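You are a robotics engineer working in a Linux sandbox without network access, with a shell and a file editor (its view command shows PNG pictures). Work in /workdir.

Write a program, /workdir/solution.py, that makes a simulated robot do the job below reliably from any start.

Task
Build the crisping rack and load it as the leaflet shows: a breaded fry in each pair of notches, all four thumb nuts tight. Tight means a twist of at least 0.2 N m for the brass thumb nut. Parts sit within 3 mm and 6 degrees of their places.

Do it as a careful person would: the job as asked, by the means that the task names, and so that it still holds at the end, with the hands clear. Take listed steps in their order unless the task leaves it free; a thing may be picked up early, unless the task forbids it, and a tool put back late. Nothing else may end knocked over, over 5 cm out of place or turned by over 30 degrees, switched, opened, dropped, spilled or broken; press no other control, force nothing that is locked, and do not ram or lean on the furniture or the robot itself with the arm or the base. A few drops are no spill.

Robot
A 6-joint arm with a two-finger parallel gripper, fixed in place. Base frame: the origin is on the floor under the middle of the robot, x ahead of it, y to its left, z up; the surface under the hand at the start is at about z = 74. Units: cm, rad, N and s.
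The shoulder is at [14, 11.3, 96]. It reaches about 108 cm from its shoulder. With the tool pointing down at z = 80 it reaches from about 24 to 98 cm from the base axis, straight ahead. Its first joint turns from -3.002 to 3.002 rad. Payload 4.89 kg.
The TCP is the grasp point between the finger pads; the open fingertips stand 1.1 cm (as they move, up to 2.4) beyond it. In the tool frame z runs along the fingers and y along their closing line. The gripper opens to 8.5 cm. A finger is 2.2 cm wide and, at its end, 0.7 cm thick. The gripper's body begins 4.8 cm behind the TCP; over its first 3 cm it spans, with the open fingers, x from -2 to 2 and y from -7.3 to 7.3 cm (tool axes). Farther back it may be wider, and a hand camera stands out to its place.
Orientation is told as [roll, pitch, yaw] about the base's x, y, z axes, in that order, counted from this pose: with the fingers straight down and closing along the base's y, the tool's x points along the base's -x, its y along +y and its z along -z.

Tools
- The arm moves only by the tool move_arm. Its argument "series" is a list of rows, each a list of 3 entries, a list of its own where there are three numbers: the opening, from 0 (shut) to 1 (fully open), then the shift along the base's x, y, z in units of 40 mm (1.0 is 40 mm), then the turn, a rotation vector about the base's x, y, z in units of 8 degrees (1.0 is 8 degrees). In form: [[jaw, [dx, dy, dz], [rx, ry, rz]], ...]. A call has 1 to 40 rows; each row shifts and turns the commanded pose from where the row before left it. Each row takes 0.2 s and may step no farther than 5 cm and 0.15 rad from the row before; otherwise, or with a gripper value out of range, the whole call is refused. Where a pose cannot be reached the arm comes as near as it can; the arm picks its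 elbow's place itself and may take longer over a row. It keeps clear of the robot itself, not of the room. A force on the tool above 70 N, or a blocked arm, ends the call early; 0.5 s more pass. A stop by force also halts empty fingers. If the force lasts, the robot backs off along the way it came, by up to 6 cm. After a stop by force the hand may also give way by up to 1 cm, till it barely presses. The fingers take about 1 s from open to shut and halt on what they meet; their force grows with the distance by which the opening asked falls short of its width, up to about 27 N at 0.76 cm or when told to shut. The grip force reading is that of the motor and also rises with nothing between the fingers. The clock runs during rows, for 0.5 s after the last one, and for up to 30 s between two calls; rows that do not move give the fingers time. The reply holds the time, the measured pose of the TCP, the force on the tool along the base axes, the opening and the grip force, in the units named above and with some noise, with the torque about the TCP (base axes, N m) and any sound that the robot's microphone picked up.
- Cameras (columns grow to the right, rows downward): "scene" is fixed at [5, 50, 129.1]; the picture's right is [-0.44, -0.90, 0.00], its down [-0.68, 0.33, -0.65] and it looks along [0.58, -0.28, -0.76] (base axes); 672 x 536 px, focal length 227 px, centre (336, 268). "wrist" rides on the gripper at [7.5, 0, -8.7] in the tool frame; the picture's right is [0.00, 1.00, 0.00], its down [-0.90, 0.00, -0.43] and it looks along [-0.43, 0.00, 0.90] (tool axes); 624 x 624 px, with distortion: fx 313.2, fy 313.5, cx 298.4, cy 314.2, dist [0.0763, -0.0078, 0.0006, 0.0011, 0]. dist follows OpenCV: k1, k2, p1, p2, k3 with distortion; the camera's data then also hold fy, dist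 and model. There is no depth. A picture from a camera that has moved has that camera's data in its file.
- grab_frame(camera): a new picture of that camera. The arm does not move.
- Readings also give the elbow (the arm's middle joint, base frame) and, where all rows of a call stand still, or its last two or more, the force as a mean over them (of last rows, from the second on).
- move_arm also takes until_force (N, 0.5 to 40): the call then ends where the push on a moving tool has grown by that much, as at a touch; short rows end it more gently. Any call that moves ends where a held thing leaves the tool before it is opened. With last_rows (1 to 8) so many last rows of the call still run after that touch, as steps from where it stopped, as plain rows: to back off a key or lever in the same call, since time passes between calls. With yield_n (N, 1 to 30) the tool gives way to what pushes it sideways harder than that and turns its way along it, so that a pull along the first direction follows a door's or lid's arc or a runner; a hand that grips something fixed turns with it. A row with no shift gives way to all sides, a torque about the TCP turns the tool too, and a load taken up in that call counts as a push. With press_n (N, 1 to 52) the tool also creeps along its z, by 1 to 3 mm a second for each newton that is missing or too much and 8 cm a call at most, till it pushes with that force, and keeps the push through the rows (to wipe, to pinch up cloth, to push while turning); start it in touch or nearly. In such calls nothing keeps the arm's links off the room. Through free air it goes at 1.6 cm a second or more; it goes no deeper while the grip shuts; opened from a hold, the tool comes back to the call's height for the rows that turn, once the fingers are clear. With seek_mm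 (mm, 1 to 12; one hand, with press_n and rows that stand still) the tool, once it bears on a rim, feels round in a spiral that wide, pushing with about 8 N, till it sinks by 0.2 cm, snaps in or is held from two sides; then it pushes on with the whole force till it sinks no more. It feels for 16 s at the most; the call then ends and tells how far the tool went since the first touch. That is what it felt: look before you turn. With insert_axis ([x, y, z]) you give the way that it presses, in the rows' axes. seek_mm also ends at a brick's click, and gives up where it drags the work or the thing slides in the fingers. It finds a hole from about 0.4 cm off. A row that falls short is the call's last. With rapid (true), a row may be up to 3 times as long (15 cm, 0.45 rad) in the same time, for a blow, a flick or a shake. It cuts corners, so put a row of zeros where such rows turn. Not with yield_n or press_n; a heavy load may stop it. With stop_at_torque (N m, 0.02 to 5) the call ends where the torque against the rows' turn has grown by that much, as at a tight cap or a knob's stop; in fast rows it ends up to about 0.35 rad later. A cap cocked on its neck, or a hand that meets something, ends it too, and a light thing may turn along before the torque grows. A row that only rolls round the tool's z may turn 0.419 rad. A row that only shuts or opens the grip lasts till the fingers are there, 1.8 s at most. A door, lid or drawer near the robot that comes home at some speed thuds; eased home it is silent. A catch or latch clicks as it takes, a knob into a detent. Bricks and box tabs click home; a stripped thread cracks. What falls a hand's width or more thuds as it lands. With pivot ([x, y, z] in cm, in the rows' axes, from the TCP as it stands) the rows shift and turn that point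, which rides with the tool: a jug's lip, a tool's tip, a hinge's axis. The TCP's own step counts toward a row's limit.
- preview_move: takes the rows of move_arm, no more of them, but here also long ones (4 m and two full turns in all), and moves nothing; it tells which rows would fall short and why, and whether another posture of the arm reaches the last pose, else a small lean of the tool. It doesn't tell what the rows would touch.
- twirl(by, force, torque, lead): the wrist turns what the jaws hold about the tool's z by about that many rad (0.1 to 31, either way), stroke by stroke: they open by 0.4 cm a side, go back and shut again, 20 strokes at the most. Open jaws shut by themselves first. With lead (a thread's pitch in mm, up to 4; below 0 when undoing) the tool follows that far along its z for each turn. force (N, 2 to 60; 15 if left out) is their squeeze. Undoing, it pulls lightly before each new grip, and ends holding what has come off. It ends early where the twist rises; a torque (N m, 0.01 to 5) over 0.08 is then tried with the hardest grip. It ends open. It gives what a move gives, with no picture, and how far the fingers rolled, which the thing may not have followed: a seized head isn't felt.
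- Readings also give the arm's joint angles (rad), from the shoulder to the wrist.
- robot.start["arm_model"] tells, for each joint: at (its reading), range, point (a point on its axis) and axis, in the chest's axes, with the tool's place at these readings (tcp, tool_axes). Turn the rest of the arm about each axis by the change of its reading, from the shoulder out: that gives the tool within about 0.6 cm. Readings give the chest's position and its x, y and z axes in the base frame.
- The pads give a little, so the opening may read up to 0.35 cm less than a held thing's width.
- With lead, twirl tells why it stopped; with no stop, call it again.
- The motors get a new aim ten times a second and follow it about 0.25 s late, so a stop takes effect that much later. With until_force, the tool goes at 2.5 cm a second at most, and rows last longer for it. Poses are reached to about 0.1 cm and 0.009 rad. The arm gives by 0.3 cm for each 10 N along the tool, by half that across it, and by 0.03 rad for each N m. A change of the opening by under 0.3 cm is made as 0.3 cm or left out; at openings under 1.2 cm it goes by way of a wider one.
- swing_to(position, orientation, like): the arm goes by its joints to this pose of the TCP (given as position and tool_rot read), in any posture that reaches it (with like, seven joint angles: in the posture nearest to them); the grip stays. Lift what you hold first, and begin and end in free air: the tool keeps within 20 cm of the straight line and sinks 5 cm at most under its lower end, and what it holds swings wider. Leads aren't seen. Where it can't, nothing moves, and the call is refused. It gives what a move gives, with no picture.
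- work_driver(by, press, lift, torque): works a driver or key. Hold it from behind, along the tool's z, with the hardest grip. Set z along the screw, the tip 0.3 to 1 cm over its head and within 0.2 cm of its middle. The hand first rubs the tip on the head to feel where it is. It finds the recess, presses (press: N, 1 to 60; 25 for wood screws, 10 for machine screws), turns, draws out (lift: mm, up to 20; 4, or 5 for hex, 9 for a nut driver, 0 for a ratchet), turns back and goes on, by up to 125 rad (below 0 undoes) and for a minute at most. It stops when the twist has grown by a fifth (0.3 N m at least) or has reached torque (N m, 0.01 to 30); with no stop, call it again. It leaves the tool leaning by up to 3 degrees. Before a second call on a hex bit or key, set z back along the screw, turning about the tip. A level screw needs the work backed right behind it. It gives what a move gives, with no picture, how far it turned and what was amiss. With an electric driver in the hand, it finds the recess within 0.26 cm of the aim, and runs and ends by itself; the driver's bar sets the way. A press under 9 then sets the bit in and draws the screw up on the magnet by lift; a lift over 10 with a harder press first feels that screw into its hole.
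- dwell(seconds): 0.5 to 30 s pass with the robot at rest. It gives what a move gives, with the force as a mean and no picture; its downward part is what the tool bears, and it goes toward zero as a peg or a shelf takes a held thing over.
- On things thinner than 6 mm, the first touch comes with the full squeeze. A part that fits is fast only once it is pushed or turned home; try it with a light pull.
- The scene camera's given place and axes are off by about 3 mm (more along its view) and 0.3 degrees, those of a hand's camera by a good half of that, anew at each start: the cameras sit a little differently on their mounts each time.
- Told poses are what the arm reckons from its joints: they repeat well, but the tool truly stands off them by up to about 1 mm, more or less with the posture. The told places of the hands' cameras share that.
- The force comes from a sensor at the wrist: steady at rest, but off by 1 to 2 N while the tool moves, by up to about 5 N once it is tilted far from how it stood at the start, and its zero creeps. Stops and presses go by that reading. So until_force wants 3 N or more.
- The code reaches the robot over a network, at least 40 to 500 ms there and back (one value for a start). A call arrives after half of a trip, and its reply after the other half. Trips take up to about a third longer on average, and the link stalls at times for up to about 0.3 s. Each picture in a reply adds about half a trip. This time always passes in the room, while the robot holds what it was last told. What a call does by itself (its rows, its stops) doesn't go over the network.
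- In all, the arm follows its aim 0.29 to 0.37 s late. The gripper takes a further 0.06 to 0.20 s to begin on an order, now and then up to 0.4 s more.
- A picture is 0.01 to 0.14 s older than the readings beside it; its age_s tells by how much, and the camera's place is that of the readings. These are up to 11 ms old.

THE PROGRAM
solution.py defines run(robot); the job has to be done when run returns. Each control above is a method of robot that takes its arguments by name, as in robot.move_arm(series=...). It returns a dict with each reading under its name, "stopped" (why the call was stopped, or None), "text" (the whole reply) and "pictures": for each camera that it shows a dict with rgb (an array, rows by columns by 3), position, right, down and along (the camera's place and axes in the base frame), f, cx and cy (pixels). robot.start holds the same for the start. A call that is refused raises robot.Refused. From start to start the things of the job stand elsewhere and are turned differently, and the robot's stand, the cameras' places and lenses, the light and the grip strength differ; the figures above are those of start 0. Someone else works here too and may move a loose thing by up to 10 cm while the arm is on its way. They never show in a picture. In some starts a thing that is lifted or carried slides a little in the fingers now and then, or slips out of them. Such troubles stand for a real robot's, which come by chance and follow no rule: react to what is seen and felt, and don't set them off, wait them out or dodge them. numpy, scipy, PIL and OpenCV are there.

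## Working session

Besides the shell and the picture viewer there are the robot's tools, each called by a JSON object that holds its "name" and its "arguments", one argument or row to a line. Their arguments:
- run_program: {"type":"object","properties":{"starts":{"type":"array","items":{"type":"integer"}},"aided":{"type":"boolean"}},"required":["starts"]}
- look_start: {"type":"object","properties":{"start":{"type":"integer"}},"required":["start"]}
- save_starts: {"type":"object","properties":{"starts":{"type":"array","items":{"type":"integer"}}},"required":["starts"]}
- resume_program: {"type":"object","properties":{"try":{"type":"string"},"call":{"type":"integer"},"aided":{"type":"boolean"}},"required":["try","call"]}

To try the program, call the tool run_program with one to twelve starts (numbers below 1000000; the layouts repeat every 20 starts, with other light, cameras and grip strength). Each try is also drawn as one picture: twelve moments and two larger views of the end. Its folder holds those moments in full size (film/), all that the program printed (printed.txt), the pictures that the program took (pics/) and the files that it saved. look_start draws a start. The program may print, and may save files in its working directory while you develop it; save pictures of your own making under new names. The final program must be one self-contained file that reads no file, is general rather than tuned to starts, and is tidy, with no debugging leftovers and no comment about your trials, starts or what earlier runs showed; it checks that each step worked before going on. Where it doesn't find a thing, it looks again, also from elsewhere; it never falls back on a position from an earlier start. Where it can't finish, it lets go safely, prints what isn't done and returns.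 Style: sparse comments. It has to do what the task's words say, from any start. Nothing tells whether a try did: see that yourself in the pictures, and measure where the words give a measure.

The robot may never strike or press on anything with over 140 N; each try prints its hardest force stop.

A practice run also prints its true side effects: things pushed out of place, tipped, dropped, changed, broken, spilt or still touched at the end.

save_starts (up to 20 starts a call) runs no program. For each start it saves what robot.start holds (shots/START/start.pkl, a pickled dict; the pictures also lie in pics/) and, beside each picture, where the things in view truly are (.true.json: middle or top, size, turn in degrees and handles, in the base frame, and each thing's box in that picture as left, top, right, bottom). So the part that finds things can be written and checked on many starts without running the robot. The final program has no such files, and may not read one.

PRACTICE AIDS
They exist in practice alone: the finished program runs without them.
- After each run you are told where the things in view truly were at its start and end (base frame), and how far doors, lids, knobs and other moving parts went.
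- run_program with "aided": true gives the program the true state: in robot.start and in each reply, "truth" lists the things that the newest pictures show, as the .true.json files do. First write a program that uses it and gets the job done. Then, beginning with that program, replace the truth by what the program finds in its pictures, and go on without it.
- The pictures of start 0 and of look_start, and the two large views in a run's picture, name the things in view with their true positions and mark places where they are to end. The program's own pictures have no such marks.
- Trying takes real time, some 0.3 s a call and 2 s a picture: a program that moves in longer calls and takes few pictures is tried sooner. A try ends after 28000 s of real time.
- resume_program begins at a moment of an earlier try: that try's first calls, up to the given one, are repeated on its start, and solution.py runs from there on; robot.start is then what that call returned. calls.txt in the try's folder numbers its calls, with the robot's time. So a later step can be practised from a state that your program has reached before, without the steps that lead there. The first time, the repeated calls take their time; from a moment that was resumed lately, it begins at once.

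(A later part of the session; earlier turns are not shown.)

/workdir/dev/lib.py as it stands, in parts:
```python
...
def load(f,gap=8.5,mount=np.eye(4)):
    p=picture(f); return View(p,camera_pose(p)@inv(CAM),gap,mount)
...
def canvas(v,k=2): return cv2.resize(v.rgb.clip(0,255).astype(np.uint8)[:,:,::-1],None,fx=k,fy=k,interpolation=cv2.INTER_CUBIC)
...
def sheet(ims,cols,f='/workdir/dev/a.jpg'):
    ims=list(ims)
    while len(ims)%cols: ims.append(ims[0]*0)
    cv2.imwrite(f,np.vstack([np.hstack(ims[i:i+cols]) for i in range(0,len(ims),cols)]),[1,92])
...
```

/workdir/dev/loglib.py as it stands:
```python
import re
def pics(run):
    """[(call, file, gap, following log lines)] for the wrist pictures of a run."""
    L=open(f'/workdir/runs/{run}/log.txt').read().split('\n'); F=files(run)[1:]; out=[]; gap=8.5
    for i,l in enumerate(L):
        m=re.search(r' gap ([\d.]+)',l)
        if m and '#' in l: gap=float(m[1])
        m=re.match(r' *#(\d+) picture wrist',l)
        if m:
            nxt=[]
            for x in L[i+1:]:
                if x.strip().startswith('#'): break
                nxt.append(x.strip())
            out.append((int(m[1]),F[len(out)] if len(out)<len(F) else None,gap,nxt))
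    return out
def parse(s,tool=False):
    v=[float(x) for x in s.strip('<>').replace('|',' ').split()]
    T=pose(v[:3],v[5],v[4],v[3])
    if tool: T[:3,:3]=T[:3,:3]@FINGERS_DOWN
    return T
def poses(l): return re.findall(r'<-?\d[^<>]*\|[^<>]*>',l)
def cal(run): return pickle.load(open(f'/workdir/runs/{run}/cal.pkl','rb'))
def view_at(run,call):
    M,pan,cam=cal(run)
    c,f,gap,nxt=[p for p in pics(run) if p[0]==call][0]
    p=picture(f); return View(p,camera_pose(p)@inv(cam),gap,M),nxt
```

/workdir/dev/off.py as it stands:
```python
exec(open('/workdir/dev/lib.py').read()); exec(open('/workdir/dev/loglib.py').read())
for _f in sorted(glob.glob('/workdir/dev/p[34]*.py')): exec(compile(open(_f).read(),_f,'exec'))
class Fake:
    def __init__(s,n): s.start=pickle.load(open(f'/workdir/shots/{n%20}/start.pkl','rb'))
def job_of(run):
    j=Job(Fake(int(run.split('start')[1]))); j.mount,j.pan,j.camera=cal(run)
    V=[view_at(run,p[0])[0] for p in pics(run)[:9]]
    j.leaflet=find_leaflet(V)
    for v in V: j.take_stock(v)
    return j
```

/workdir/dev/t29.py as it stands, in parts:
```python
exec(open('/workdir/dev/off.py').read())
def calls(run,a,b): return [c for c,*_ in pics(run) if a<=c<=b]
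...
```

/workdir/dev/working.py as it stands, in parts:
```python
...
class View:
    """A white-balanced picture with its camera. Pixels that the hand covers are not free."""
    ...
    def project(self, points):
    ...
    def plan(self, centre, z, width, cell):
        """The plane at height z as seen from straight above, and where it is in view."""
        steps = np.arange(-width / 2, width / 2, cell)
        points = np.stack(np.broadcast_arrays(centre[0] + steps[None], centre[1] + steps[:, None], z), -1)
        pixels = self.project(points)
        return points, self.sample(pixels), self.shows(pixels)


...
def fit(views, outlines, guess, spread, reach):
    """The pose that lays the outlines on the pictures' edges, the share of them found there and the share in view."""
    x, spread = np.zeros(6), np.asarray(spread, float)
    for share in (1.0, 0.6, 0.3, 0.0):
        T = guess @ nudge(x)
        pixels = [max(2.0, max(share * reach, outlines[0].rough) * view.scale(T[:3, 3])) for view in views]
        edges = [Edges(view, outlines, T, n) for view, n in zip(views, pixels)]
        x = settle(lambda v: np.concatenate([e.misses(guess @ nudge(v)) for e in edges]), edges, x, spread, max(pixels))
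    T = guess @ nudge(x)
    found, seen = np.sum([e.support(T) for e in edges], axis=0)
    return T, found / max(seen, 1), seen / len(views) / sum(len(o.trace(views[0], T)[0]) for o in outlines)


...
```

{"name": "run_program", "arguments": {
  "starts": [0,1,2,4,5,7,8,9,10,14,15,17],
  "aided": true
}}

```text
start 0: the program ran to its end; ended at 387 s after 192 calls; force stops 0; side effects: none; picture: runs/026_start0/film.png
truly, at the start (base frame, cm): drip pan middle [54.5, 25.3, 79.6], turned -40.0 degrees; notched rail middle [17.3, 33.2, 74.9], turned -36.0 degrees; rack spacer middle [28.9, 49.4, 76.0], turned 177.0 degrees; notched rail middle [22.3, 37.1, 74.9], turned -46.0 degrees; rack spacer middle [33.9, 62.7, 76.0], turned 103.0 degrees; notched rail middle [26.5, 41.9, 74.9], turned -35.0 degrees; rack spacer middle [52.3, 48.1, 76.0], turned -71.0 degrees; notched rail middle [43.4, 57.4, 74.9], turned -121.0 degrees; rack spacer middle [28.8, 21.3, 76.0], turned 179.0 degrees; breaded fry middle [67.8, 0.8, 75.3], turned -47.0 degrees; breaded fry middle [71.2, -3.2, 75.3], turned -51.0 degrees; breaded fry middle [74.5, -7.1, 75.3], turned -48.0 degrees; breaded fry middle [77.9, -11.1, 75.3], turned -52.0 degrees; breaded fry middle [78.0, 9.5, 75.3], turned -50.0 degrees; breaded fry middle [81.3, 5.5, 75.3], turned -46.0 degrees; breaded fry middle [84.7, 1.6, 75.3], turned -51.0 degrees
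truly, at the end (base frame, cm): drip pan middle [54.5, 25.3, 79.6], turned -40.0 degrees; notched rail middle [18.0, 34.1, 74.9], turned -41.0 degrees; notched rail middle [51.4, 28.4, 83.2], turned 111.0 degrees; rack spacer middle [60.9, 15.1, 80.0], turned 93.0 degrees; notched rail middle [52.2, 22.5, 77.1], turned -40.0 degrees; rack spacer middle [48.0, 35.5, 80.0], turned -53.0 degrees; notched rail middle [56.9, 28.0, 77.1], turned 140.0 degrees; rack spacer middle [43.4, 30.0, 80.0], turned -153.0 degrees; breaded fry middle [56.2, 23.9, 77.9], turned -40.0 degrees; breaded fry middle [49.5, 29.5, 77.9], turned -40.0 degrees; breaded fry middle [74.5, -7.1, 75.3], turned -48.0 degrees; breaded fry middle [77.9, -11.1, 75.3], turned -52.0 degrees; breaded fry middle [52.8, 26.6, 77.9], turned -40.0 degrees; brass thumb nut middle [33.3, 25.2, 74.8], turned -120.0 degrees; brass thumb nut middle [46.7, 14.1, 74.8], turned 102.0 degrees; brass thumb nut middle [34.8, 17.2, 74.8], turned -179.0 degrees
Not done: 2 of the upper rails, 4 of the thumb nuts, 4 of the upper fries

start 1: the program ran to its end; ended at 261 s after 107 calls; force stops 0; side effects: none; picture: runs/026_start1/film.png
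truly, at the start (base frame, cm): drip pan middle [66.2, 23.1, 79.6], turned -48.0 degrees; notched rail middle [31.4, 33.1, 74.9], turned -49.0 degrees; rack spacer middle [60.9, 57.9, 76.0], turned 13.0 degrees; notched rail middle [35.8, 37.9, 74.9], turned -43.0 degrees; rack spacer middle [48.9, 60.3, 76.0], turned 57.0 degrees; notched rail middle [39.4, 43.7, 74.9], turned -42.0 degrees; rack spacer middle [54.1, 47.0, 76.0], turned -26.0 degrees; notched rail middle [46.7, 47.1, 74.9], turned -46.0 degrees; rack spacer middle [68.4, 45.5, 76.0], turned 164.0 degrees; breaded fry middle [79.7, 2.7, 75.3], turned -43.0 degrees; breaded fry middle [83.4, -0.9, 75.3], turned -47.0 degrees; breaded fry middle [87.1, -4.6, 75.3], turned -44.0 degrees; breaded fry middle [90.8, -8.2, 75.3], turned -48.0 degrees; breaded fry middle [89.1, 12.3, 75.3], turned -46.0 degrees; breaded fry middle [92.8, 8.6, 75.3], turned -42.0 degrees; breaded fry middle [96.5, 5.0, 75.3], turned -47.0 degrees
truly, at the end (base frame, cm): drip pan middle [66.2, 23.1, 79.6], turned -48.0 degrees; notched rail middle [32.3, 34.0, 74.9], turned -47.0 degrees; rack spacer middle [60.9, 57.9, 76.0], turned 13.0 degrees; notched rail middle [36.3, 38.8, 75.0], turned -29.0 degrees; rack spacer middle [48.9, 60.3, 76.0], turned 57.0 degrees; notched rail middle [41.4, 45.7, 74.9], turned -46.0 degrees; rack spacer middle [54.1, 47.0, 76.0], turned -26.0 degrees; notched rail middle [71.7, 23.1, 76.1], turned -25.0 degrees; rack spacer middle [68.4, 45.5, 76.0], turned 164.0 degrees; breaded fry middle [79.7, 2.7, 75.3], turned -43.0 degrees; breaded fry middle [83.4, -0.9, 75.3], turned -47.0 degrees; breaded fry middle [87.1, -4.6, 75.3], turned -44.0 degrees; breaded fry middle [90.8,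 -8.2, 75.3], turned -48.0 degrees; breaded fry middle [89.1, 12.3, 75.3], turned -46.0 degrees; breaded fry middle [92.8, 8.6, 75.3], turned -42.0 degrees; breaded fry middle [96.5, 5.0, 75.3], turned -47.0 degrees
Not done: 2 of the lower rails, 4 of the lower fries, 4 of the spacers, 2 of the upper rails, 4 of the thumb nuts, 4 of the upper fries

start 2: the program ran to its end; ended at 411 s after 199 calls; force stops 0; side effects: none; picture: runs/026_start2/film.png
truly, at the start (base frame, cm): drip pan middle [54.5, 24.5, 79.6], turned -43.0 degrees; notched rail middle [25.1, 34.1, 74.9], turned -49.0 degrees; rack spacer middle [58.5, 47.0, 76.0], turned 143.0 degrees; notched rail middle [28.0, 41.1, 74.9], turned -44.0 degrees; rack spacer middle [32.8, 67.6, 76.0], turned 106.0 degrees; notched rail middle [30.3, 46.1, 74.9], turned -43.0 degrees; rack spacer middle [46.9, 50.6, 76.0], turned 105.0 degrees; notched rail middle [35.2, 49.1, 74.9], turned -46.0 degrees; rack spacer middle [44.3, 7.7, 76.0], turned -143.0 degrees; breaded fry middle [69.3, 5.9, 75.3], turned -54.0 degrees; breaded fry middle [72.2, 1.6, 75.3], turned -58.0 degrees; breaded fry middle [75.1, -2.8, 75.3], turned -55.0 degrees; breaded fry middle [78.1, -7.1, 75.3], turned -59.0 degrees; breaded fry middle [80.5, 13.4, 75.3], turned -57.0 degrees; breaded fry middle [83.4, 9.0, 75.3], turned -53.0 degrees; breaded fry middle [86.3, 4.7, 75.3], turned -58.0 degrees
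truly, at the end (base frame, cm): drip pan middle [54.6, 24.5, 79.6], turned -43.0 degrees; notched rail middle [52.2, 21.9, 77.1], turned -43.0 degrees; rack spacer middle [48.7, 35.0, 80.0], turned 160.0 degrees; notched rail middle [50.4, 22.5, 79.7], turned -69.0 degrees; rack spacer middle [65.5, 19.3, 80.0], turned 93.0 degrees; notched rail middle [30.5, 46.3, 74.9], turned -43.0 degrees; rack spacer middle [43.7, 29.7, 80.0], turned 109.0 degrees; notched rail middle [57.1, 27.2, 77.1], turned 137.0 degrees; rack spacer middle [60.5, 14.0, 80.0], turned -81.0 degrees; breaded fry middle [59.4, 20.1, 77.9], turned -43.0 degrees; breaded fry middle [53.0, 26.0, 77.9], turned -43.0 degrees; breaded fry middle [75.1, -2.8, 75.3], turned -55.0 degrees; breaded fry middle [78.1, -7.1, 75.3], turned -59.0 degrees; breaded fry middle [56.1, 23.0, 77.9], turned -43.0 degrees; breaded fry middle [49.8, 29.0, 77.9], turned -43.0 degrees; breaded fry middle [86.3, 4.7, 75.3], turned -58.0 degrees
Not done: 2 of the upper rails, 4 of the thumb nuts, 4 of the upper fries

start 4: the program ran to its end; ended at 341 s after 141 calls; force stops 0; side effects: none; picture: runs/026_start4/film.png
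truly, at the start (base frame, cm): drip pan middle [47.8, 27.6, 79.6], turned -41.0 degrees; notched rail middle [16.2, 41.8, 74.9], turned -48.0 degrees; rack spacer middle [8.9, 40.0, 76.0], turned -132.0 degrees; notched rail middle [31.1, 64.9, 74.9], turned 84.0 degrees; rack spacer middle [34.7, 51.3, 76.0], turned -30.0 degrees; notched rail middle [21.8, 45.7, 74.9], turned -53.0 degrees; rack spacer middle [13.2, 37.8, 76.0], turned -76.0 degrees; notched rail middle [25.9, 51.3, 74.9], turned -46.0 degrees; rack spacer middle [27.7, 29.6, 76.0], turned 171.0 degrees; breaded fry middle [58.1, -2.6, 75.3], turned -38.0 degrees; breaded fry middle [62.1, -5.9, 75.3], turned -42.0 degrees; breaded fry middle [66.1, -9.2, 75.3], turned -39.0 degrees; breaded fry middle [70.1, -12.5, 75.3], turned -43.0 degrees; breaded fry middle [66.6, 7.8, 75.3], turned -41.0 degrees; breaded fry middle [70.6, 4.4, 75.3], turned -37.0 degrees; breaded fry middle [74.6, 1.1, 75.3], turned -42.0 degrees
truly, at the end (base frame, cm): drip pan middle [47.8, 27.6, 79.6], turned -41.0 degrees; notched rail middle [15.0, 40.6, 74.9], turned -45.0 degrees; rack spacer middle [8.9, 40.0, 76.0], turned -132.0 degrees; notched rail middle [45.4, 24.8, 77.1], turned -41.0 degrees; rack spacer middle [34.7, 51.3, 76.0], turned -30.0 degrees; notched rail middle [50.2, 30.3, 77.1], turned 139.0 degrees; rack spacer middle [13.2, 37.8, 76.0], turned -76.0 degrees; notched rail middle [38.1, 20.6, 75.0], turned 142.0 degrees; rack spacer middle [27.6, 29.6, 76.0], turned 171.0 degrees; breaded fry middle [44.7, 27.2, 77.9], turned -41.0 degrees; breaded fry middle [62.1, -5.9, 75.3], turned -42.0 degrees; breaded fry middle [66.1, -9.2, 75.3], turned -39.0 degrees; breaded fry middle [70.1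, -12.5, 75.3], turned -43.0 degrees; breaded fry middle [52.8, 23.2, 77.9], turned -41.0 degrees; breaded fry middle [49.5, 26.1, 77.9], turned -41.0 degrees; breaded fry middle [42.8, 31.9, 77.9], turned -41.0 degrees
Not done: 4 of the spacers, 2 of the upper rails, 4 of the thumb nuts, 4 of the upper fries

start 5: the program ran to its end; ended at 349 s after 152 calls; force stops 0; side effects: none; picture: runs/026_start5/film.png
truly, at the start (base frame, cm): drip pan middle [56.0, 26.4, 79.6], turned -43.0 degrees; notched rail middle [21.6, 36.4, 74.9], turned -44.0 degrees; rack spacer middle [33.1, 59.5, 76.0], turned -113.0 degrees; notched rail middle [24.7, 41.1, 74.9], turned 131.0 degrees; rack spacer middle [54.6, 49.3, 76.0], turned -41.0 degrees; notched rail middle [31.2, 42.7, 74.9], turned -49.0 degrees; rack spacer middle [42.9, 40.9, 76.0], turned -136.0 degrees; notched rail middle [17.7, 33.3, 74.9], turned 135.0 degrees; rack spacer middle [31.3, 53.0, 76.0], turned 105.0 degrees; breaded fry middle [69.9, 3.1, 75.3], turned -42.0 degrees; breaded fry middle [73.7, -0.5, 75.3], turned -46.0 degrees; breaded fry middle [77.4, -4.1, 75.3], turned -43.0 degrees; breaded fry middle [81.2, -7.7, 75.3], turned -47.0 degrees; breaded fry middle [79.2, 12.8, 75.3], turned -45.0 degrees; breaded fry middle [82.9, 9.2, 75.3], turned -41.0 degrees; breaded fry middle [86.7, 5.6, 75.3], turned -46.0 degrees
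truly, at the end (base frame, cm): drip pan middle [56.0, 26.4, 79.6], turned -43.0 degrees; notched rail middle [53.6, 23.7, 77.1], turned 137.0 degrees; rack spacer middle [33.1, 59.5, 76.0], turned -113.0 degrees; notched rail middle [58.5, 29.0, 77.1], turned -43.0 degrees; rack spacer middle [54.6, 49.3, 76.0], turned -41.0 degrees; notched rail middle [24.2, 48.0, 74.9], turned -48.0 degrees; rack spacer middle [42.9, 40.9, 76.0], turned -136.0 degrees; notched rail middle [63.0, 34.8, 74.9], turned -39.0 degrees; rack spacer middle [31.3, 53.0, 76.0], turned 105.0 degrees; breaded fry middle [60.8, 21.8, 77.9], turned -44.0 degrees; breaded fry middle [55.9, 29.6, 77.7], turned -43.0 degrees; breaded fry middle [77.4, -4.1, 75.3], turned -43.0 degrees; breaded fry middle [81.2, -7.7, 75.3], turned -47.0 degrees; breaded fry middle [57.6, 24.8, 77.9], turned -43.0 degrees; breaded fry middle [51.1, 30.9, 77.9], turned -43.0 degrees; breaded fry middle [86.7, 5.6, 75.3], turned -46.0 degrees
Not done: 4 of the spacers, 2 of the upper rails, 4 of the thumb nuts, 4 of the upper fries

start 7: the program ran to its end; ended at 250 s after 108 calls; force stops 0; side effects: none; picture: runs/026_start7/film.png
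truly, at the start (base frame, cm): drip pan middle [73.0, 32.3, 79.6], turned -45.0 degrees; notched rail middle [36.9, 39.4, 74.9], turned -39.0 degrees; rack spacer middle [62.0, 71.6, 76.0], turned -45.0 degrees; notched rail middle [44.3, 45.3, 74.9], turned -45.0 degrees; rack spacer middle [55.8, 55.4, 76.0], turned -125.0 degrees; notched rail middle [47.3, 50.0, 74.9], turned -42.0 degrees; rack spacer middle [71.9, 51.0, 76.0], turned -90.0 degrees; notched rail middle [50.8, 53.5, 74.9], turned -44.0 degrees; rack spacer middle [78.4, 44.0, 76.0], turned -35.0 degrees; breaded fry middle [87.0, 9.2, 75.3], turned -51.0 degrees; breaded fry middle [90.2, 5.1, 75.3], turned -55.0 degrees; breaded fry middle [93.3, 0.9, 75.3], turned -52.0 degrees; breaded fry middle [96.5, -3.2, 75.3], turned -56.0 degrees; breaded fry middle [97.7, 17.3, 75.3], turned -54.0 degrees; breaded fry middle [100.8, 13.2, 75.3], turned -50.0 degrees; breaded fry middle [104.0, 9.0, 75.3], turned -55.0 degrees
truly, at the end (base frame, cm): drip pan middle [73.0, 32.3, 79.6], turned -45.0 degrees; notched rail middle [37.4, 40.1, 74.9], turned -38.0 degrees; rack spacer middle [62.0, 71.6, 76.0], turned -45.0 degrees; notched rail middle [44.3, 45.4, 75.0], turned -51.0 degrees; rack spacer middle [55.8, 55.4, 76.0], turned -125.0 degrees; notched rail middle [46.8, 49.4, 75.0], turned -39.0 degrees; rack spacer middle [71.9, 51.0, 76.0], turned -90.0 degrees; notched rail middle [49.2, 52.5, 76.0], turned -58.0 degrees; rack spacer middle [78.4, 44.0, 76.0], turned -35.0 degrees; breaded fry middle [87.0, 9.2, 75.3], turned -51.0 degrees; breaded fry middle [90.2, 5.1, 75.3], turned -55.0 degrees; breaded fry middle [93.3, 0.9, 75.3], turned -52.0 degrees; breaded fry middle [96.5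, -3.2, 75.3], turned -56.0 degrees; breaded fry middle [97.7, 17.3, 75.3], turned -54.0 degrees; breaded fry middle [100.8, 13.2, 75.3], turned -50.0 degrees; breaded fry middle [104.0, 9.0, 75.3], turned -55.0 degrees
Not done: 2 of the lower rails, 4 of the lower fries, 4 of the spacers, 2 of the upper rails, 4 of the thumb nuts, 4 of the upper fries

start 8: the program ran to its end; ended at 216 s after 107 calls; force stops 0; side effects: none; picture: runs/026_start8/film.png
truly, at the start (base frame, cm): drip pan middle [78.9, 27.1, 79.6], turned -45.0 degrees; notched rail middle [41.9, 36.1, 74.9], turned -41.0 degrees; rack spacer middle [64.5, 22.1, 76.0], turned -125.0 degrees; notched rail middle [46.0, 43.4, 74.9], turned -41.0 degrees; rack spacer middle [37.9, 32.8, 76.0], turned -166.0 degrees; notched rail middle [50.5, 47.3, 74.9], turned -47.0 degrees; rack spacer middle [49.5, 62.2, 76.0], turned 155.0 degrees; notched rail middle [58.7, 48.2, 74.9], turned -53.0 degrees; rack spacer middle [62.7, 65.0, 76.0], turned 98.0 degrees; breaded fry middle [85.3, -1.5, 75.3], turned -34.0 degrees; breaded fry middle [89.5, -4.6, 75.3], turned -38.0 degrees; breaded fry middle [93.7, -7.6, 75.3], turned -35.0 degrees; breaded fry middle [97.9, -10.7, 75.3], turned -39.0 degrees; breaded fry middle [93.1, 9.3, 75.3], turned -37.0 degrees; breaded fry middle [97.3, 6.3, 75.3], turned -33.0 degrees; breaded fry middle [101.5, 3.2, 75.3], turned -38.0 degrees
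truly, at the end (base frame, cm): drip pan middle [78.9, 27.1, 79.6], turned -45.0 degrees; notched rail middle [40.5, 33.9, 74.9], turned -34.0 degrees; rack spacer middle [64.5, 22.1, 76.0], turned -125.0 degrees; notched rail middle [44.7, 42.0, 74.9], turned -45.0 degrees; rack spacer middle [37.9, 32.8, 76.0], turned -166.0 degrees; notched rail middle [49.8, 46.7, 75.0], turned -48.0 degrees; rack spacer middle [49.5, 62.2, 76.0], turned 155.0 degrees; notched rail middle [75.7, 32.2, 76.2], turned -40.0 degrees; rack spacer middle [62.7, 65.0, 76.0], turned 98.0 degrees; breaded fry middle [85.3, -1.5, 75.3], turned -34.0 degrees; breaded fry middle [89.5, -4.6, 75.3], turned -38.0 degrees; breaded fry middle [93.7, -7.6, 75.3], turned -35.0 degrees; breaded fry middle [97.9, -10.7, 75.3], turned -39.0 degrees; breaded fry middle [93.1, 9.3, 75.3], turned -37.0 degrees; breaded fry middle [97.3, 6.3, 75.3], turned -33.0 degrees; breaded fry middle [101.5, 3.2, 75.3], turned -38.0 degrees
Not done: 2 of the lower rails, 4 of the lower fries, 4 of the spacers, 2 of the upper rails, 4 of the thumb nuts, 4 of the upper fries

start 9: the program ran to its end; ended at 210 s after 103 calls; force stops 0; side effects: none; picture: runs/026_start9/film.png
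truly, at the start (base frame, cm): drip pan middle [52.8, 29.6, 79.6], turned -45.0 degrees; notched rail middle [17.0, 39.8, 74.9], turned -56.0 degrees; rack spacer middle [53.4, 46.5, 76.0], turned -175.0 degrees; notched rail middle [21.4, 45.6, 74.9], turned -47.0 degrees; rack spacer middle [45.0, 54.6, 76.0], turned -133.0 degrees; notched rail middle [49.7, 67.5, 74.9], turned 44.0 degrees; rack spacer middle [30.6, 66.5, 76.0], turned 41.0 degrees; notched rail middle [33.3, 53.1, 74.9], turned -39.0 degrees; rack spacer middle [31.6, 41.4, 76.0], turned -129.0 degrees; breaded fry middle [65.5, 10.0, 75.3], turned -53.0 degrees; breaded fry middle [68.5, 5.8, 75.3], turned -57.0 degrees; breaded fry middle [71.5, 1.5, 75.3], turned -54.0 degrees; breaded fry middle [74.5, -2.7, 75.3], turned -58.0 degrees; breaded fry middle [76.4, 17.8, 75.3], turned -56.0 degrees; breaded fry middle [79.4, 13.5, 75.3], turned -52.0 degrees; breaded fry middle [82.4, 9.3, 75.3], turned -57.0 degrees
truly, at the end (base frame, cm): drip pan middle [52.8, 29.6, 79.6], turned -45.0 degrees; notched rail middle [18.6, 41.1, 74.9], turned -51.0 degrees; rack spacer middle [53.4, 46.5, 76.0], turned -175.0 degrees; notched rail middle [22.4, 46.3, 74.9], turned -54.0 degrees; rack spacer middle [45.0, 54.6, 76.0], turned -133.0 degrees; notched rail middle [50.9, 66.4, 74.9], turned 47.0 degrees; rack spacer middle [30.6, 66.5, 76.0], turned 41.0 degrees; notched rail middle [34.7, 54.9, 74.9], turned -37.0 degrees; rack spacer middle [31.6, 41.4, 76.0], turned -129.0 degrees; brass thumb nut middle [30.4, 23.3, 74.8], turned 140.0 degrees; brass thumb nut middle [35.1, 26.4, 74.8], turned 98.0 degrees; brass thumb nut middle [40.0, 23.6, 74.8], turned -86.0 degrees; brass thumb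 nut middle [46.7, 17.2, 74.8], turned 28.0 degrees
Not done: 2 of the lower rails, 4 of the lower fries, 4 of the spacers, 2 of the upper rails, 4 of the thumb nuts, 4 of the upper fries

start 10: the program ran to its end; ended at 236 s after 104 calls; force stops 0; side effects: none; picture: runs/026_start10/film.png
truly, at the start (base frame, cm): drip pan middle [57.9, 25.0, 79.6], turned -45.0 degrees; notched rail middle [22.8, 30.7, 74.9], turned -57.0 degrees; rack spacer middle [29.1, 53.7, 76.0], turned -154.0 degrees; notched rail middle [27.1, 38.3, 74.9], turned -36.0 degrees; rack spacer middle [46.8, 11.4, 76.0], turned 68.0 degrees; notched rail middle [32.5, 42.6, 74.9], turned -45.0 degrees; rack spacer middle [51.9, 45.3, 76.0], turned 76.0 degrees; notched rail middle [53.8, 50.5, 74.9], turned 133.0 degrees; rack spacer middle [44.9, 39.5, 76.0], turned -42.0 degrees; breaded fry middle [71.8, -1.6, 75.3], turned -34.0 degrees; breaded fry middle [76.0, -4.6, 75.3], turned -38.0 degrees; breaded fry middle [80.2, -7.7, 75.3], turned -35.0 degrees; breaded fry middle [84.4, -10.8, 75.3], turned -39.0 degrees; breaded fry middle [79.7, 9.2, 75.3], turned -37.0 degrees; breaded fry middle [83.9, 6.2, 75.3], turned -33.0 degrees; breaded fry middle [88.1, 3.1, 75.3], turned -38.0 degrees
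truly, at the end (base frame, cm): drip pan middle [57.9, 25.0, 79.6], turned -45.0 degrees; notched rail middle [22.9, 30.7, 75.0], turned -51.0 degrees; rack spacer middle [29.1, 53.7, 76.0], turned -154.0 degrees; notched rail middle [30.8, 44.1, 74.9], turned -37.0 degrees; rack spacer middle [46.8, 11.4, 76.0], turned 68.0 degrees; notched rail middle [34.8, 45.1, 74.9], turned -39.0 degrees; rack spacer middle [51.4, 43.2, 76.0], turned 79.0 degrees; notched rail middle [50.9, 46.7, 74.9], turned 146.0 degrees; rack spacer middle [45.0, 39.8, 76.0], turned -46.0 degrees; breaded fry middle [71.8, -1.6, 75.3], turned -34.0 degrees; breaded fry middle [76.0, -4.6, 75.3], turned -38.0 degrees; breaded fry middle [80.2, -7.7, 75.3], turned -35.0 degrees; breaded fry middle [84.4, -10.8, 75.3], turned -39.0 degrees; breaded fry middle [79.7, 9.2, 75.3], turned -37.0 degrees; breaded fry middle [83.9, 6.2, 75.3], turned -33.0 degrees; breaded fry middle [88.1, 3.1, 75.3], turned -38.0 degrees
Not done: 2 of the lower rails, 4 of the lower fries, 4 of the spacers, 2 of the upper rails, 4 of the thumb nuts, 4 of the upper fries

start 14: the program ran to its end; ended at 222 s after 107 calls; force stops 0; side effects: none; picture: runs/026_start14/film.png
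truly, at the start (base frame, cm): drip pan middle [70.6, 33.6, 79.6], turned -51.0 degrees; notched rail middle [39.2, 31.7, 74.9], turned 148.0 degrees; rack spacer middle [51.8, 75.2, 76.0], turned 96.0 degrees; notched rail middle [36.9, 45.1, 74.9], turned -40.0 degrees; rack spacer middle [62.0, 70.5, 76.0], turned -74.0 degrees; notched rail middle [39.8, 49.1, 74.9], turned -46.0 degrees; rack spacer middle [52.1, 63.8, 76.0], turned 175.0 degrees; notched rail middle [46.3, 54.3, 74.9], turned -45.0 degrees; rack spacer middle [57.4, 26.9, 76.0], turned 49.0 degrees; breaded fry middle [76.9, 7.2, 75.3], turned -40.0 degrees; breaded fry middle [80.7, 3.7, 75.3], turned -44.0 degrees; breaded fry middle [84.6, 0.2, 75.3], turned -41.0 degrees; breaded fry middle [88.4, -3.3, 75.3], turned -45.0 degrees; breaded fry middle [85.9, 17.1, 75.3], turned -43.0 degrees; breaded fry middle [89.8, 13.6, 75.3], turned -39.0 degrees; breaded fry middle [93.6, 10.1, 75.3], turned -44.0 degrees
truly, at the end (base frame, cm): drip pan middle [70.6, 33.6, 79.6], turned -51.0 degrees; notched rail middle [40.0, 32.9, 75.0], turned 144.0 degrees; rack spacer middle [51.8, 75.2, 76.0], turned 96.0 degrees; notched rail middle [35.6, 43.1, 74.9], turned -32.0 degrees; rack spacer middle [62.0, 70.5, 76.0], turned -74.0 degrees; notched rail middle [38.9, 48.3, 75.0], turned -48.0 degrees; rack spacer middle [52.1, 63.8, 76.0], turned 175.0 degrees; notched rail middle [46.8, 54.7, 75.0], turned -39.0 degrees; rack spacer middle [57.4, 26.9, 76.0], turned 49.0 degrees; breaded fry middle [76.9, 7.2, 75.3], turned -40.0 degrees; breaded fry middle [80.7, 3.7, 75.3], turned -44.0 degrees; breaded fry middle [84.6, 0.2, 75.3], turned -41.0 degrees; breaded fry middle [88.4, -3.3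, 75.3], turned -45.0 degrees; breaded fry middle [85.9, 17.1, 75.3], turned -43.0 degrees; breaded fry middle [89.8, 13.6, 75.3], turned -39.0 degrees; breaded fry middle [93.6, 10.1, 75.3], turned -44.0 degrees
Not done: 2 of the lower rails, 4 of the lower fries, 4 of the spacers, 2 of the upper rails, 4 of the thumb nuts, 4 of the upper fries

start 15: the program ran to its end; ended at 196 s after 93 calls; force stops 0; side effects: none; picture: runs/026_start15/film.png
truly, at the start (base frame, cm): drip pan middle [63.7, 21.6, 79.6], turned -48.0 degrees; notched rail middle [25.9, 29.8, 74.9], turned -46.0 degrees; rack spacer middle [59.9, 43.7, 76.0], turned 19.0 degrees; notched rail middle [31.6, 32.7, 74.9], turned -48.0 degrees; rack spacer middle [55.4, 40.8, 76.0], turned -79.0 degrees; notched rail middle [37.4, 37.3, 74.9], turned -37.0 degrees; rack spacer middle [40.4, 56.4, 76.0], turned -50.0 degrees; notched rail middle [42.0, 44.8, 74.9], turned -34.0 degrees; rack spacer middle [43.9, 20.3, 76.0], turned -98.0 degrees; breaded fry middle [74.1, -5.3, 75.3], turned -32.0 degrees; breaded fry middle [78.4, -8.2, 75.3], turned -36.0 degrees; breaded fry middle [82.7, -11.1, 75.3], turned -33.0 degrees; breaded fry middle [86.9, -14.1, 75.3], turned -37.0 degrees; breaded fry middle [81.7, 5.8, 75.3], turned -35.0 degrees; breaded fry middle [85.9, 2.9, 75.3], turned -31.0 degrees; breaded fry middle [90.2, -0.1, 75.3], turned -36.0 degrees
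truly, at the end (base frame, cm): drip pan middle [63.7, 21.6, 79.6], turned -48.0 degrees; notched rail middle [23.7, 28.2, 74.9], turned -54.0 degrees; rack spacer middle [59.9, 43.7, 76.0], turned 19.0 degrees; notched rail middle [32.6, 33.6, 75.0], turned -50.0 degrees; rack spacer middle [55.4, 40.8, 76.0], turned -79.0 degrees; notched rail middle [35.0, 43.3, 74.9], turned -27.0 degrees; rack spacer middle [40.4, 56.4, 76.0], turned -50.0 degrees; notched rail middle [42.4, 45.0, 75.0], turned -43.0 degrees; rack spacer middle [43.9, 20.3, 76.0], turned -98.0 degrees; breaded fry middle [74.1, -5.3, 75.3], turned -32.0 degrees; breaded fry middle [78.4, -8.2, 75.3], turned -36.0 degrees; breaded fry middle [82.7, -11.1, 75.3], turned -33.0 degrees; breaded fry middle [86.9, -14.1, 75.3], turned -37.0 degrees; breaded fry middle [81.7, 5.8, 75.3], turned -35.0 degrees; breaded fry middle [85.9, 2.9, 75.3], turned -31.0 degrees; breaded fry middle [90.2, -0.1, 75.3], turned -36.0 degrees
Not done: 2 of the lower rails, 4 of the lower fries, 4 of the spacers, 2 of the upper rails, 4 of the thumb nuts, 4 of the upper fries

start 17: the program ran to its end; ended at 200 s after 98 calls; force stops 0; side effects: none; picture: runs/026_start17/film.png
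truly, at the start (base frame, cm): drip pan middle [59.3, 32.6, 79.6], turned -47.0 degrees; notched rail middle [22.5, 40.2, 74.9], turned -45.0 degrees; rack spacer middle [44.1, 43.2, 76.0], turned 46.0 degrees; notched rail middle [28.6, 43.6, 74.9], turned -39.0 degrees; rack spacer middle [52.0, 55.6, 76.0], turned 25.0 degrees; notched rail middle [32.2, 48.8, 74.9], turned -44.0 degrees; rack spacer middle [22.0, 35.1, 76.0], turned 24.0 degrees; notched rail middle [39.7, 58.0, 74.9], turned -40.0 degrees; rack spacer middle [37.5, 26.9, 76.0], turned -30.0 degrees; breaded fry middle [68.7, 5.5, 75.3], turned -54.0 degrees; breaded fry middle [71.6, 1.2, 75.3], turned -58.0 degrees; breaded fry middle [74.5, -3.1, 75.3], turned -55.0 degrees; breaded fry middle [77.4, -7.4, 75.3], turned -59.0 degrees; breaded fry middle [79.9, 13.0, 75.3], turned -57.0 degrees; breaded fry middle [82.8, 8.7, 75.3], turned -53.0 degrees; breaded fry middle [85.7, 4.3, 75.3], turned -58.0 degrees
truly, at the end (base frame, cm): drip pan middle [59.3, 32.6, 79.6], turned -47.0 degrees; notched rail middle [20.9, 38.0, 74.9], turned -36.0 degrees; rack spacer middle [44.1, 43.2, 76.0], turned 46.0 degrees; notched rail middle [28.0, 42.9, 74.9], turned -38.0 degrees; rack spacer middle [52.0, 55.6, 76.0], turned 25.0 degrees; notched rail middle [31.3, 47.4, 74.9], turned -39.0 degrees; rack spacer middle [21.9, 35.0, 76.0], turned 26.0 degrees; notched rail middle [57.2, 26.7, 76.1], turned -53.0 degrees; rack spacer middle [37.5, 26.9, 76.0], turned -30.0 degrees; breaded fry middle [68.7, 5.5, 75.3], turned -54.0 degrees; breaded fry middle [71.6, 1.2, 75.3], turned -58.0 degrees; breaded fry middle [74.5, -3.1, 75.3], turned -55.0 degrees; breaded fry middle [77.4, -7.4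, 75.3], turned -59.0 degrees; breaded fry middle [79.9, 13.0, 75.3], turned -57.0 degrees; breaded fry middle [82.8, 8.7, 75.3], turned -53.0 degrees; breaded fry middle [85.7, 4.3, 75.3], turned -58.0 degrees
Not done: 2 of the lower rails, 4 of the lower fries, 4 of the spacers, 2 of the upper rails, 4 of the thumb nuts, 4 of the upper fries
```

```bash
cd /workdir; cp dev/working.py solution.py; cat > dev/t34.py <<'E'
exec(open('/workdir/dev/off.py').read())
ims=[]
for f in sorted(glob.glob('/workdir/runs/026_*/drops.pkl')):
    run=f.split('/')[3]
    for k,d in enumerate(pickle.load(open(f,'rb'))):
        if 'odd' in d:
            t=d['odd']; print(run,k,d['calls'],d['close'],t['centre'],t['yaw'],t['tilt'])
            v=view_at(run,d['close'][0])[0]; im=canvas(v,1); c=v.project(np.array(t['centre']))
            im=cv2.resize(cv2.getRectSubPix(im,(400,400),tuple(map(float,c))),(250,250),interpolation=cv2.INTER_AREA)
            cv2.putText(im,run[9:]+' #%d %d'%(d['close'][0],t['tilt']),(5,18),0,0.6,(0,255,0),1); ims.append(im)
sheet(ims,7)
E
python3 dev/t34.py
```

```text
026_start0 0 [164, 166, 168, 170] [172, 174] [51.4, 28.4, 83.2] 111.0 22
026_start1 0 [30, 32, 34, 36] [38, 40] [71.7, 23.1, 76.1] -25.0 6
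026_start1 1 [52, 54, 56, 58] [60, 62] [41.4, 45.7, 74.9] -46.0 180
026_start1 2 [74, 76, 78, 80] [82, 84] [41.4, 45.7, 74.9] -46.0 180
026_start1 3 [96, 98, 100, 102] [104, 106] [41.4, 45.7, 74.9] -46.0 180
026_start10 1 [49, 51, 53, 55] [57, 59] [30.8, 44.1, 74.9] -37.0 180
026_start10 2 [71, 73, 75, 77] [79, 81] [30.8, 44.1, 74.9] -37.0 180
026_start10 3 [93, 95, 97, 99] [101, 103] [50.9, 46.7, 74.9] 146.0 180
026_start14 0 [31, 33, 35, 37] [39, 41] [40.0, 32.9, 75.0] 144.0 90
026_start14 1 [52, 54, 56, 58] [60, 62] [46.8, 54.7, 75.0] -39.0 90
026_start14 2 [74, 76, 78, 80] [82, 84] [38.8, 48.3, 75.0] -48.0 90
026_start14 3 [96, 98, 100, 102] [104, 106] [38.9, 48.3, 75.0] -48.0 90
026_start15 0 [38, 40, 42, 44] [46, 48] [42.4, 45.0, 75.0] -43.0 90
026_start15 1 [60, 62, 64, 66] [68, 70] [32.6, 33.6, 75.0] -50.0 90
026_start15 2 [82, 84, 86, 88] [90, 92] [23.7, 28.2, 74.9] -54.0 180
026_start17 0 [30, 32, 34, 36] [38, 40] [57.2, 26.7, 76.1] -53.0 3
026_start17 3 [87, 89, 91, 93] [95, 97] [20.9, 38.0, 74.9] -36.0 180
026_start2 0 [170, 172, 174, 176] [178, 180] [50.4, 22.5, 79.7] -69.0 0
026_start4 0 [112, 114, 116, 118] [120, 122] [38.1, 20.6, 75.0] 142.0 90
026_start5 0 [119, 121, 123, 125] [127, 129] [58.5, 29.0, 77.1] -43.0 0
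026_start5 1 [141, 143, 145, 147] [149, 151] [24.2, 48.0, 74.9] -48.0 90
026_start7 0 [31, 33, 35, 37] [39, 41] [46.8, 49.4, 75.0] -39.0 90
026_start7 1 [53, 55, 57, 59] [61, 63] [44.3, 45.4, 75.0] -51.0 90
026_start7 2 [75, 77, 79, 81] [83, 85] [44.3, 45.4, 75.0] -51.0 90
026_start7 3 [97, 99, 101, 103] [105, 107] [46.8, 49.4, 75.0] -39.0 90
026_start8 0 [30, 32, 34, 36] [38, 40] [75.7, 32.2, 76.2] -40.0 4
026_start8 1 [52, 54, 56, 58] [60, 62] [49.8, 46.7, 75.0] -48.0 90
026_start8 2 [74, 76, 78, 80] [82, 84] [49.8, 46.7, 75.0] -48.0 90
026_start8 3 [96, 98, 100, 102] [104, 106] [40.5, 33.9, 74.9] -34.0 180
026_start9 0 [31, 33, 35, 37] [39, 41] [50.9, 66.4, 74.9] 47.0 180
026_start9 1 [53, 55, 57, 59] [61, 63] [34.7, 54.9, 74.9] -37.0 180
026_start9 3 [92, 94, 96, 98] [100, 102] [34.7, 54.9, 74.9] -37.0 180
```

View /workdir/dev/a.jpg

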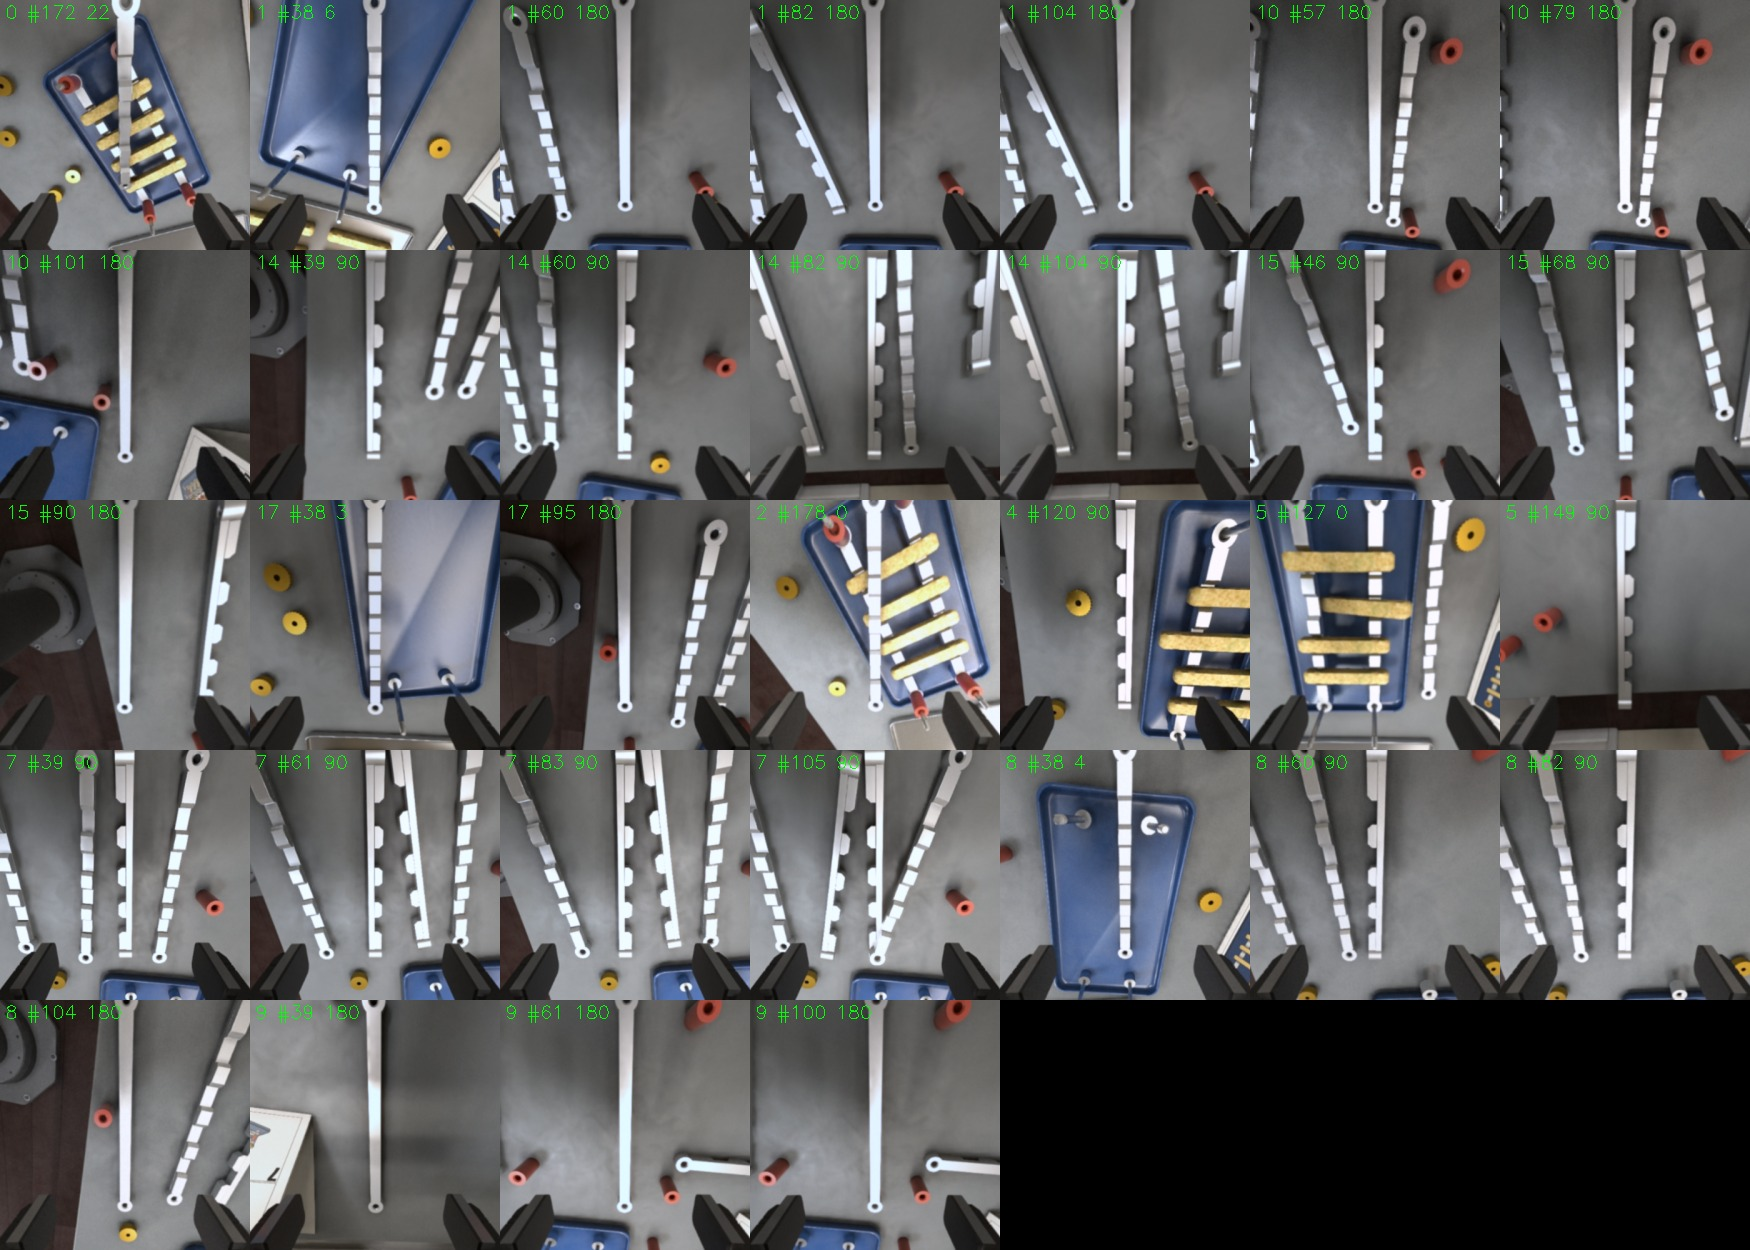

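```bash
cd /workdir; cat > dev/t35.py <<'E'
exec(open('/workdir/dev/off.py').read())
ims=[]
for s in range(20):
    st=pickle.load(open(f'/workdir/shots/{s}/start.pkl','rb'))
    v=View(st['pictures']['scene']); P,rgb,sh=v.plan((55,35),74,110,0.32)
    im=(rgb*sh[...,None]).clip(0,255).astype(np.uint8)[::-1,:,::-1].copy()
    cv2.putText(im,str(s),(5,18),0,0.6,(0,255,0),1); ims.append(im)
sheet(ims,5)
E
python3 dev/t35.py
```

```text
(no output)
```

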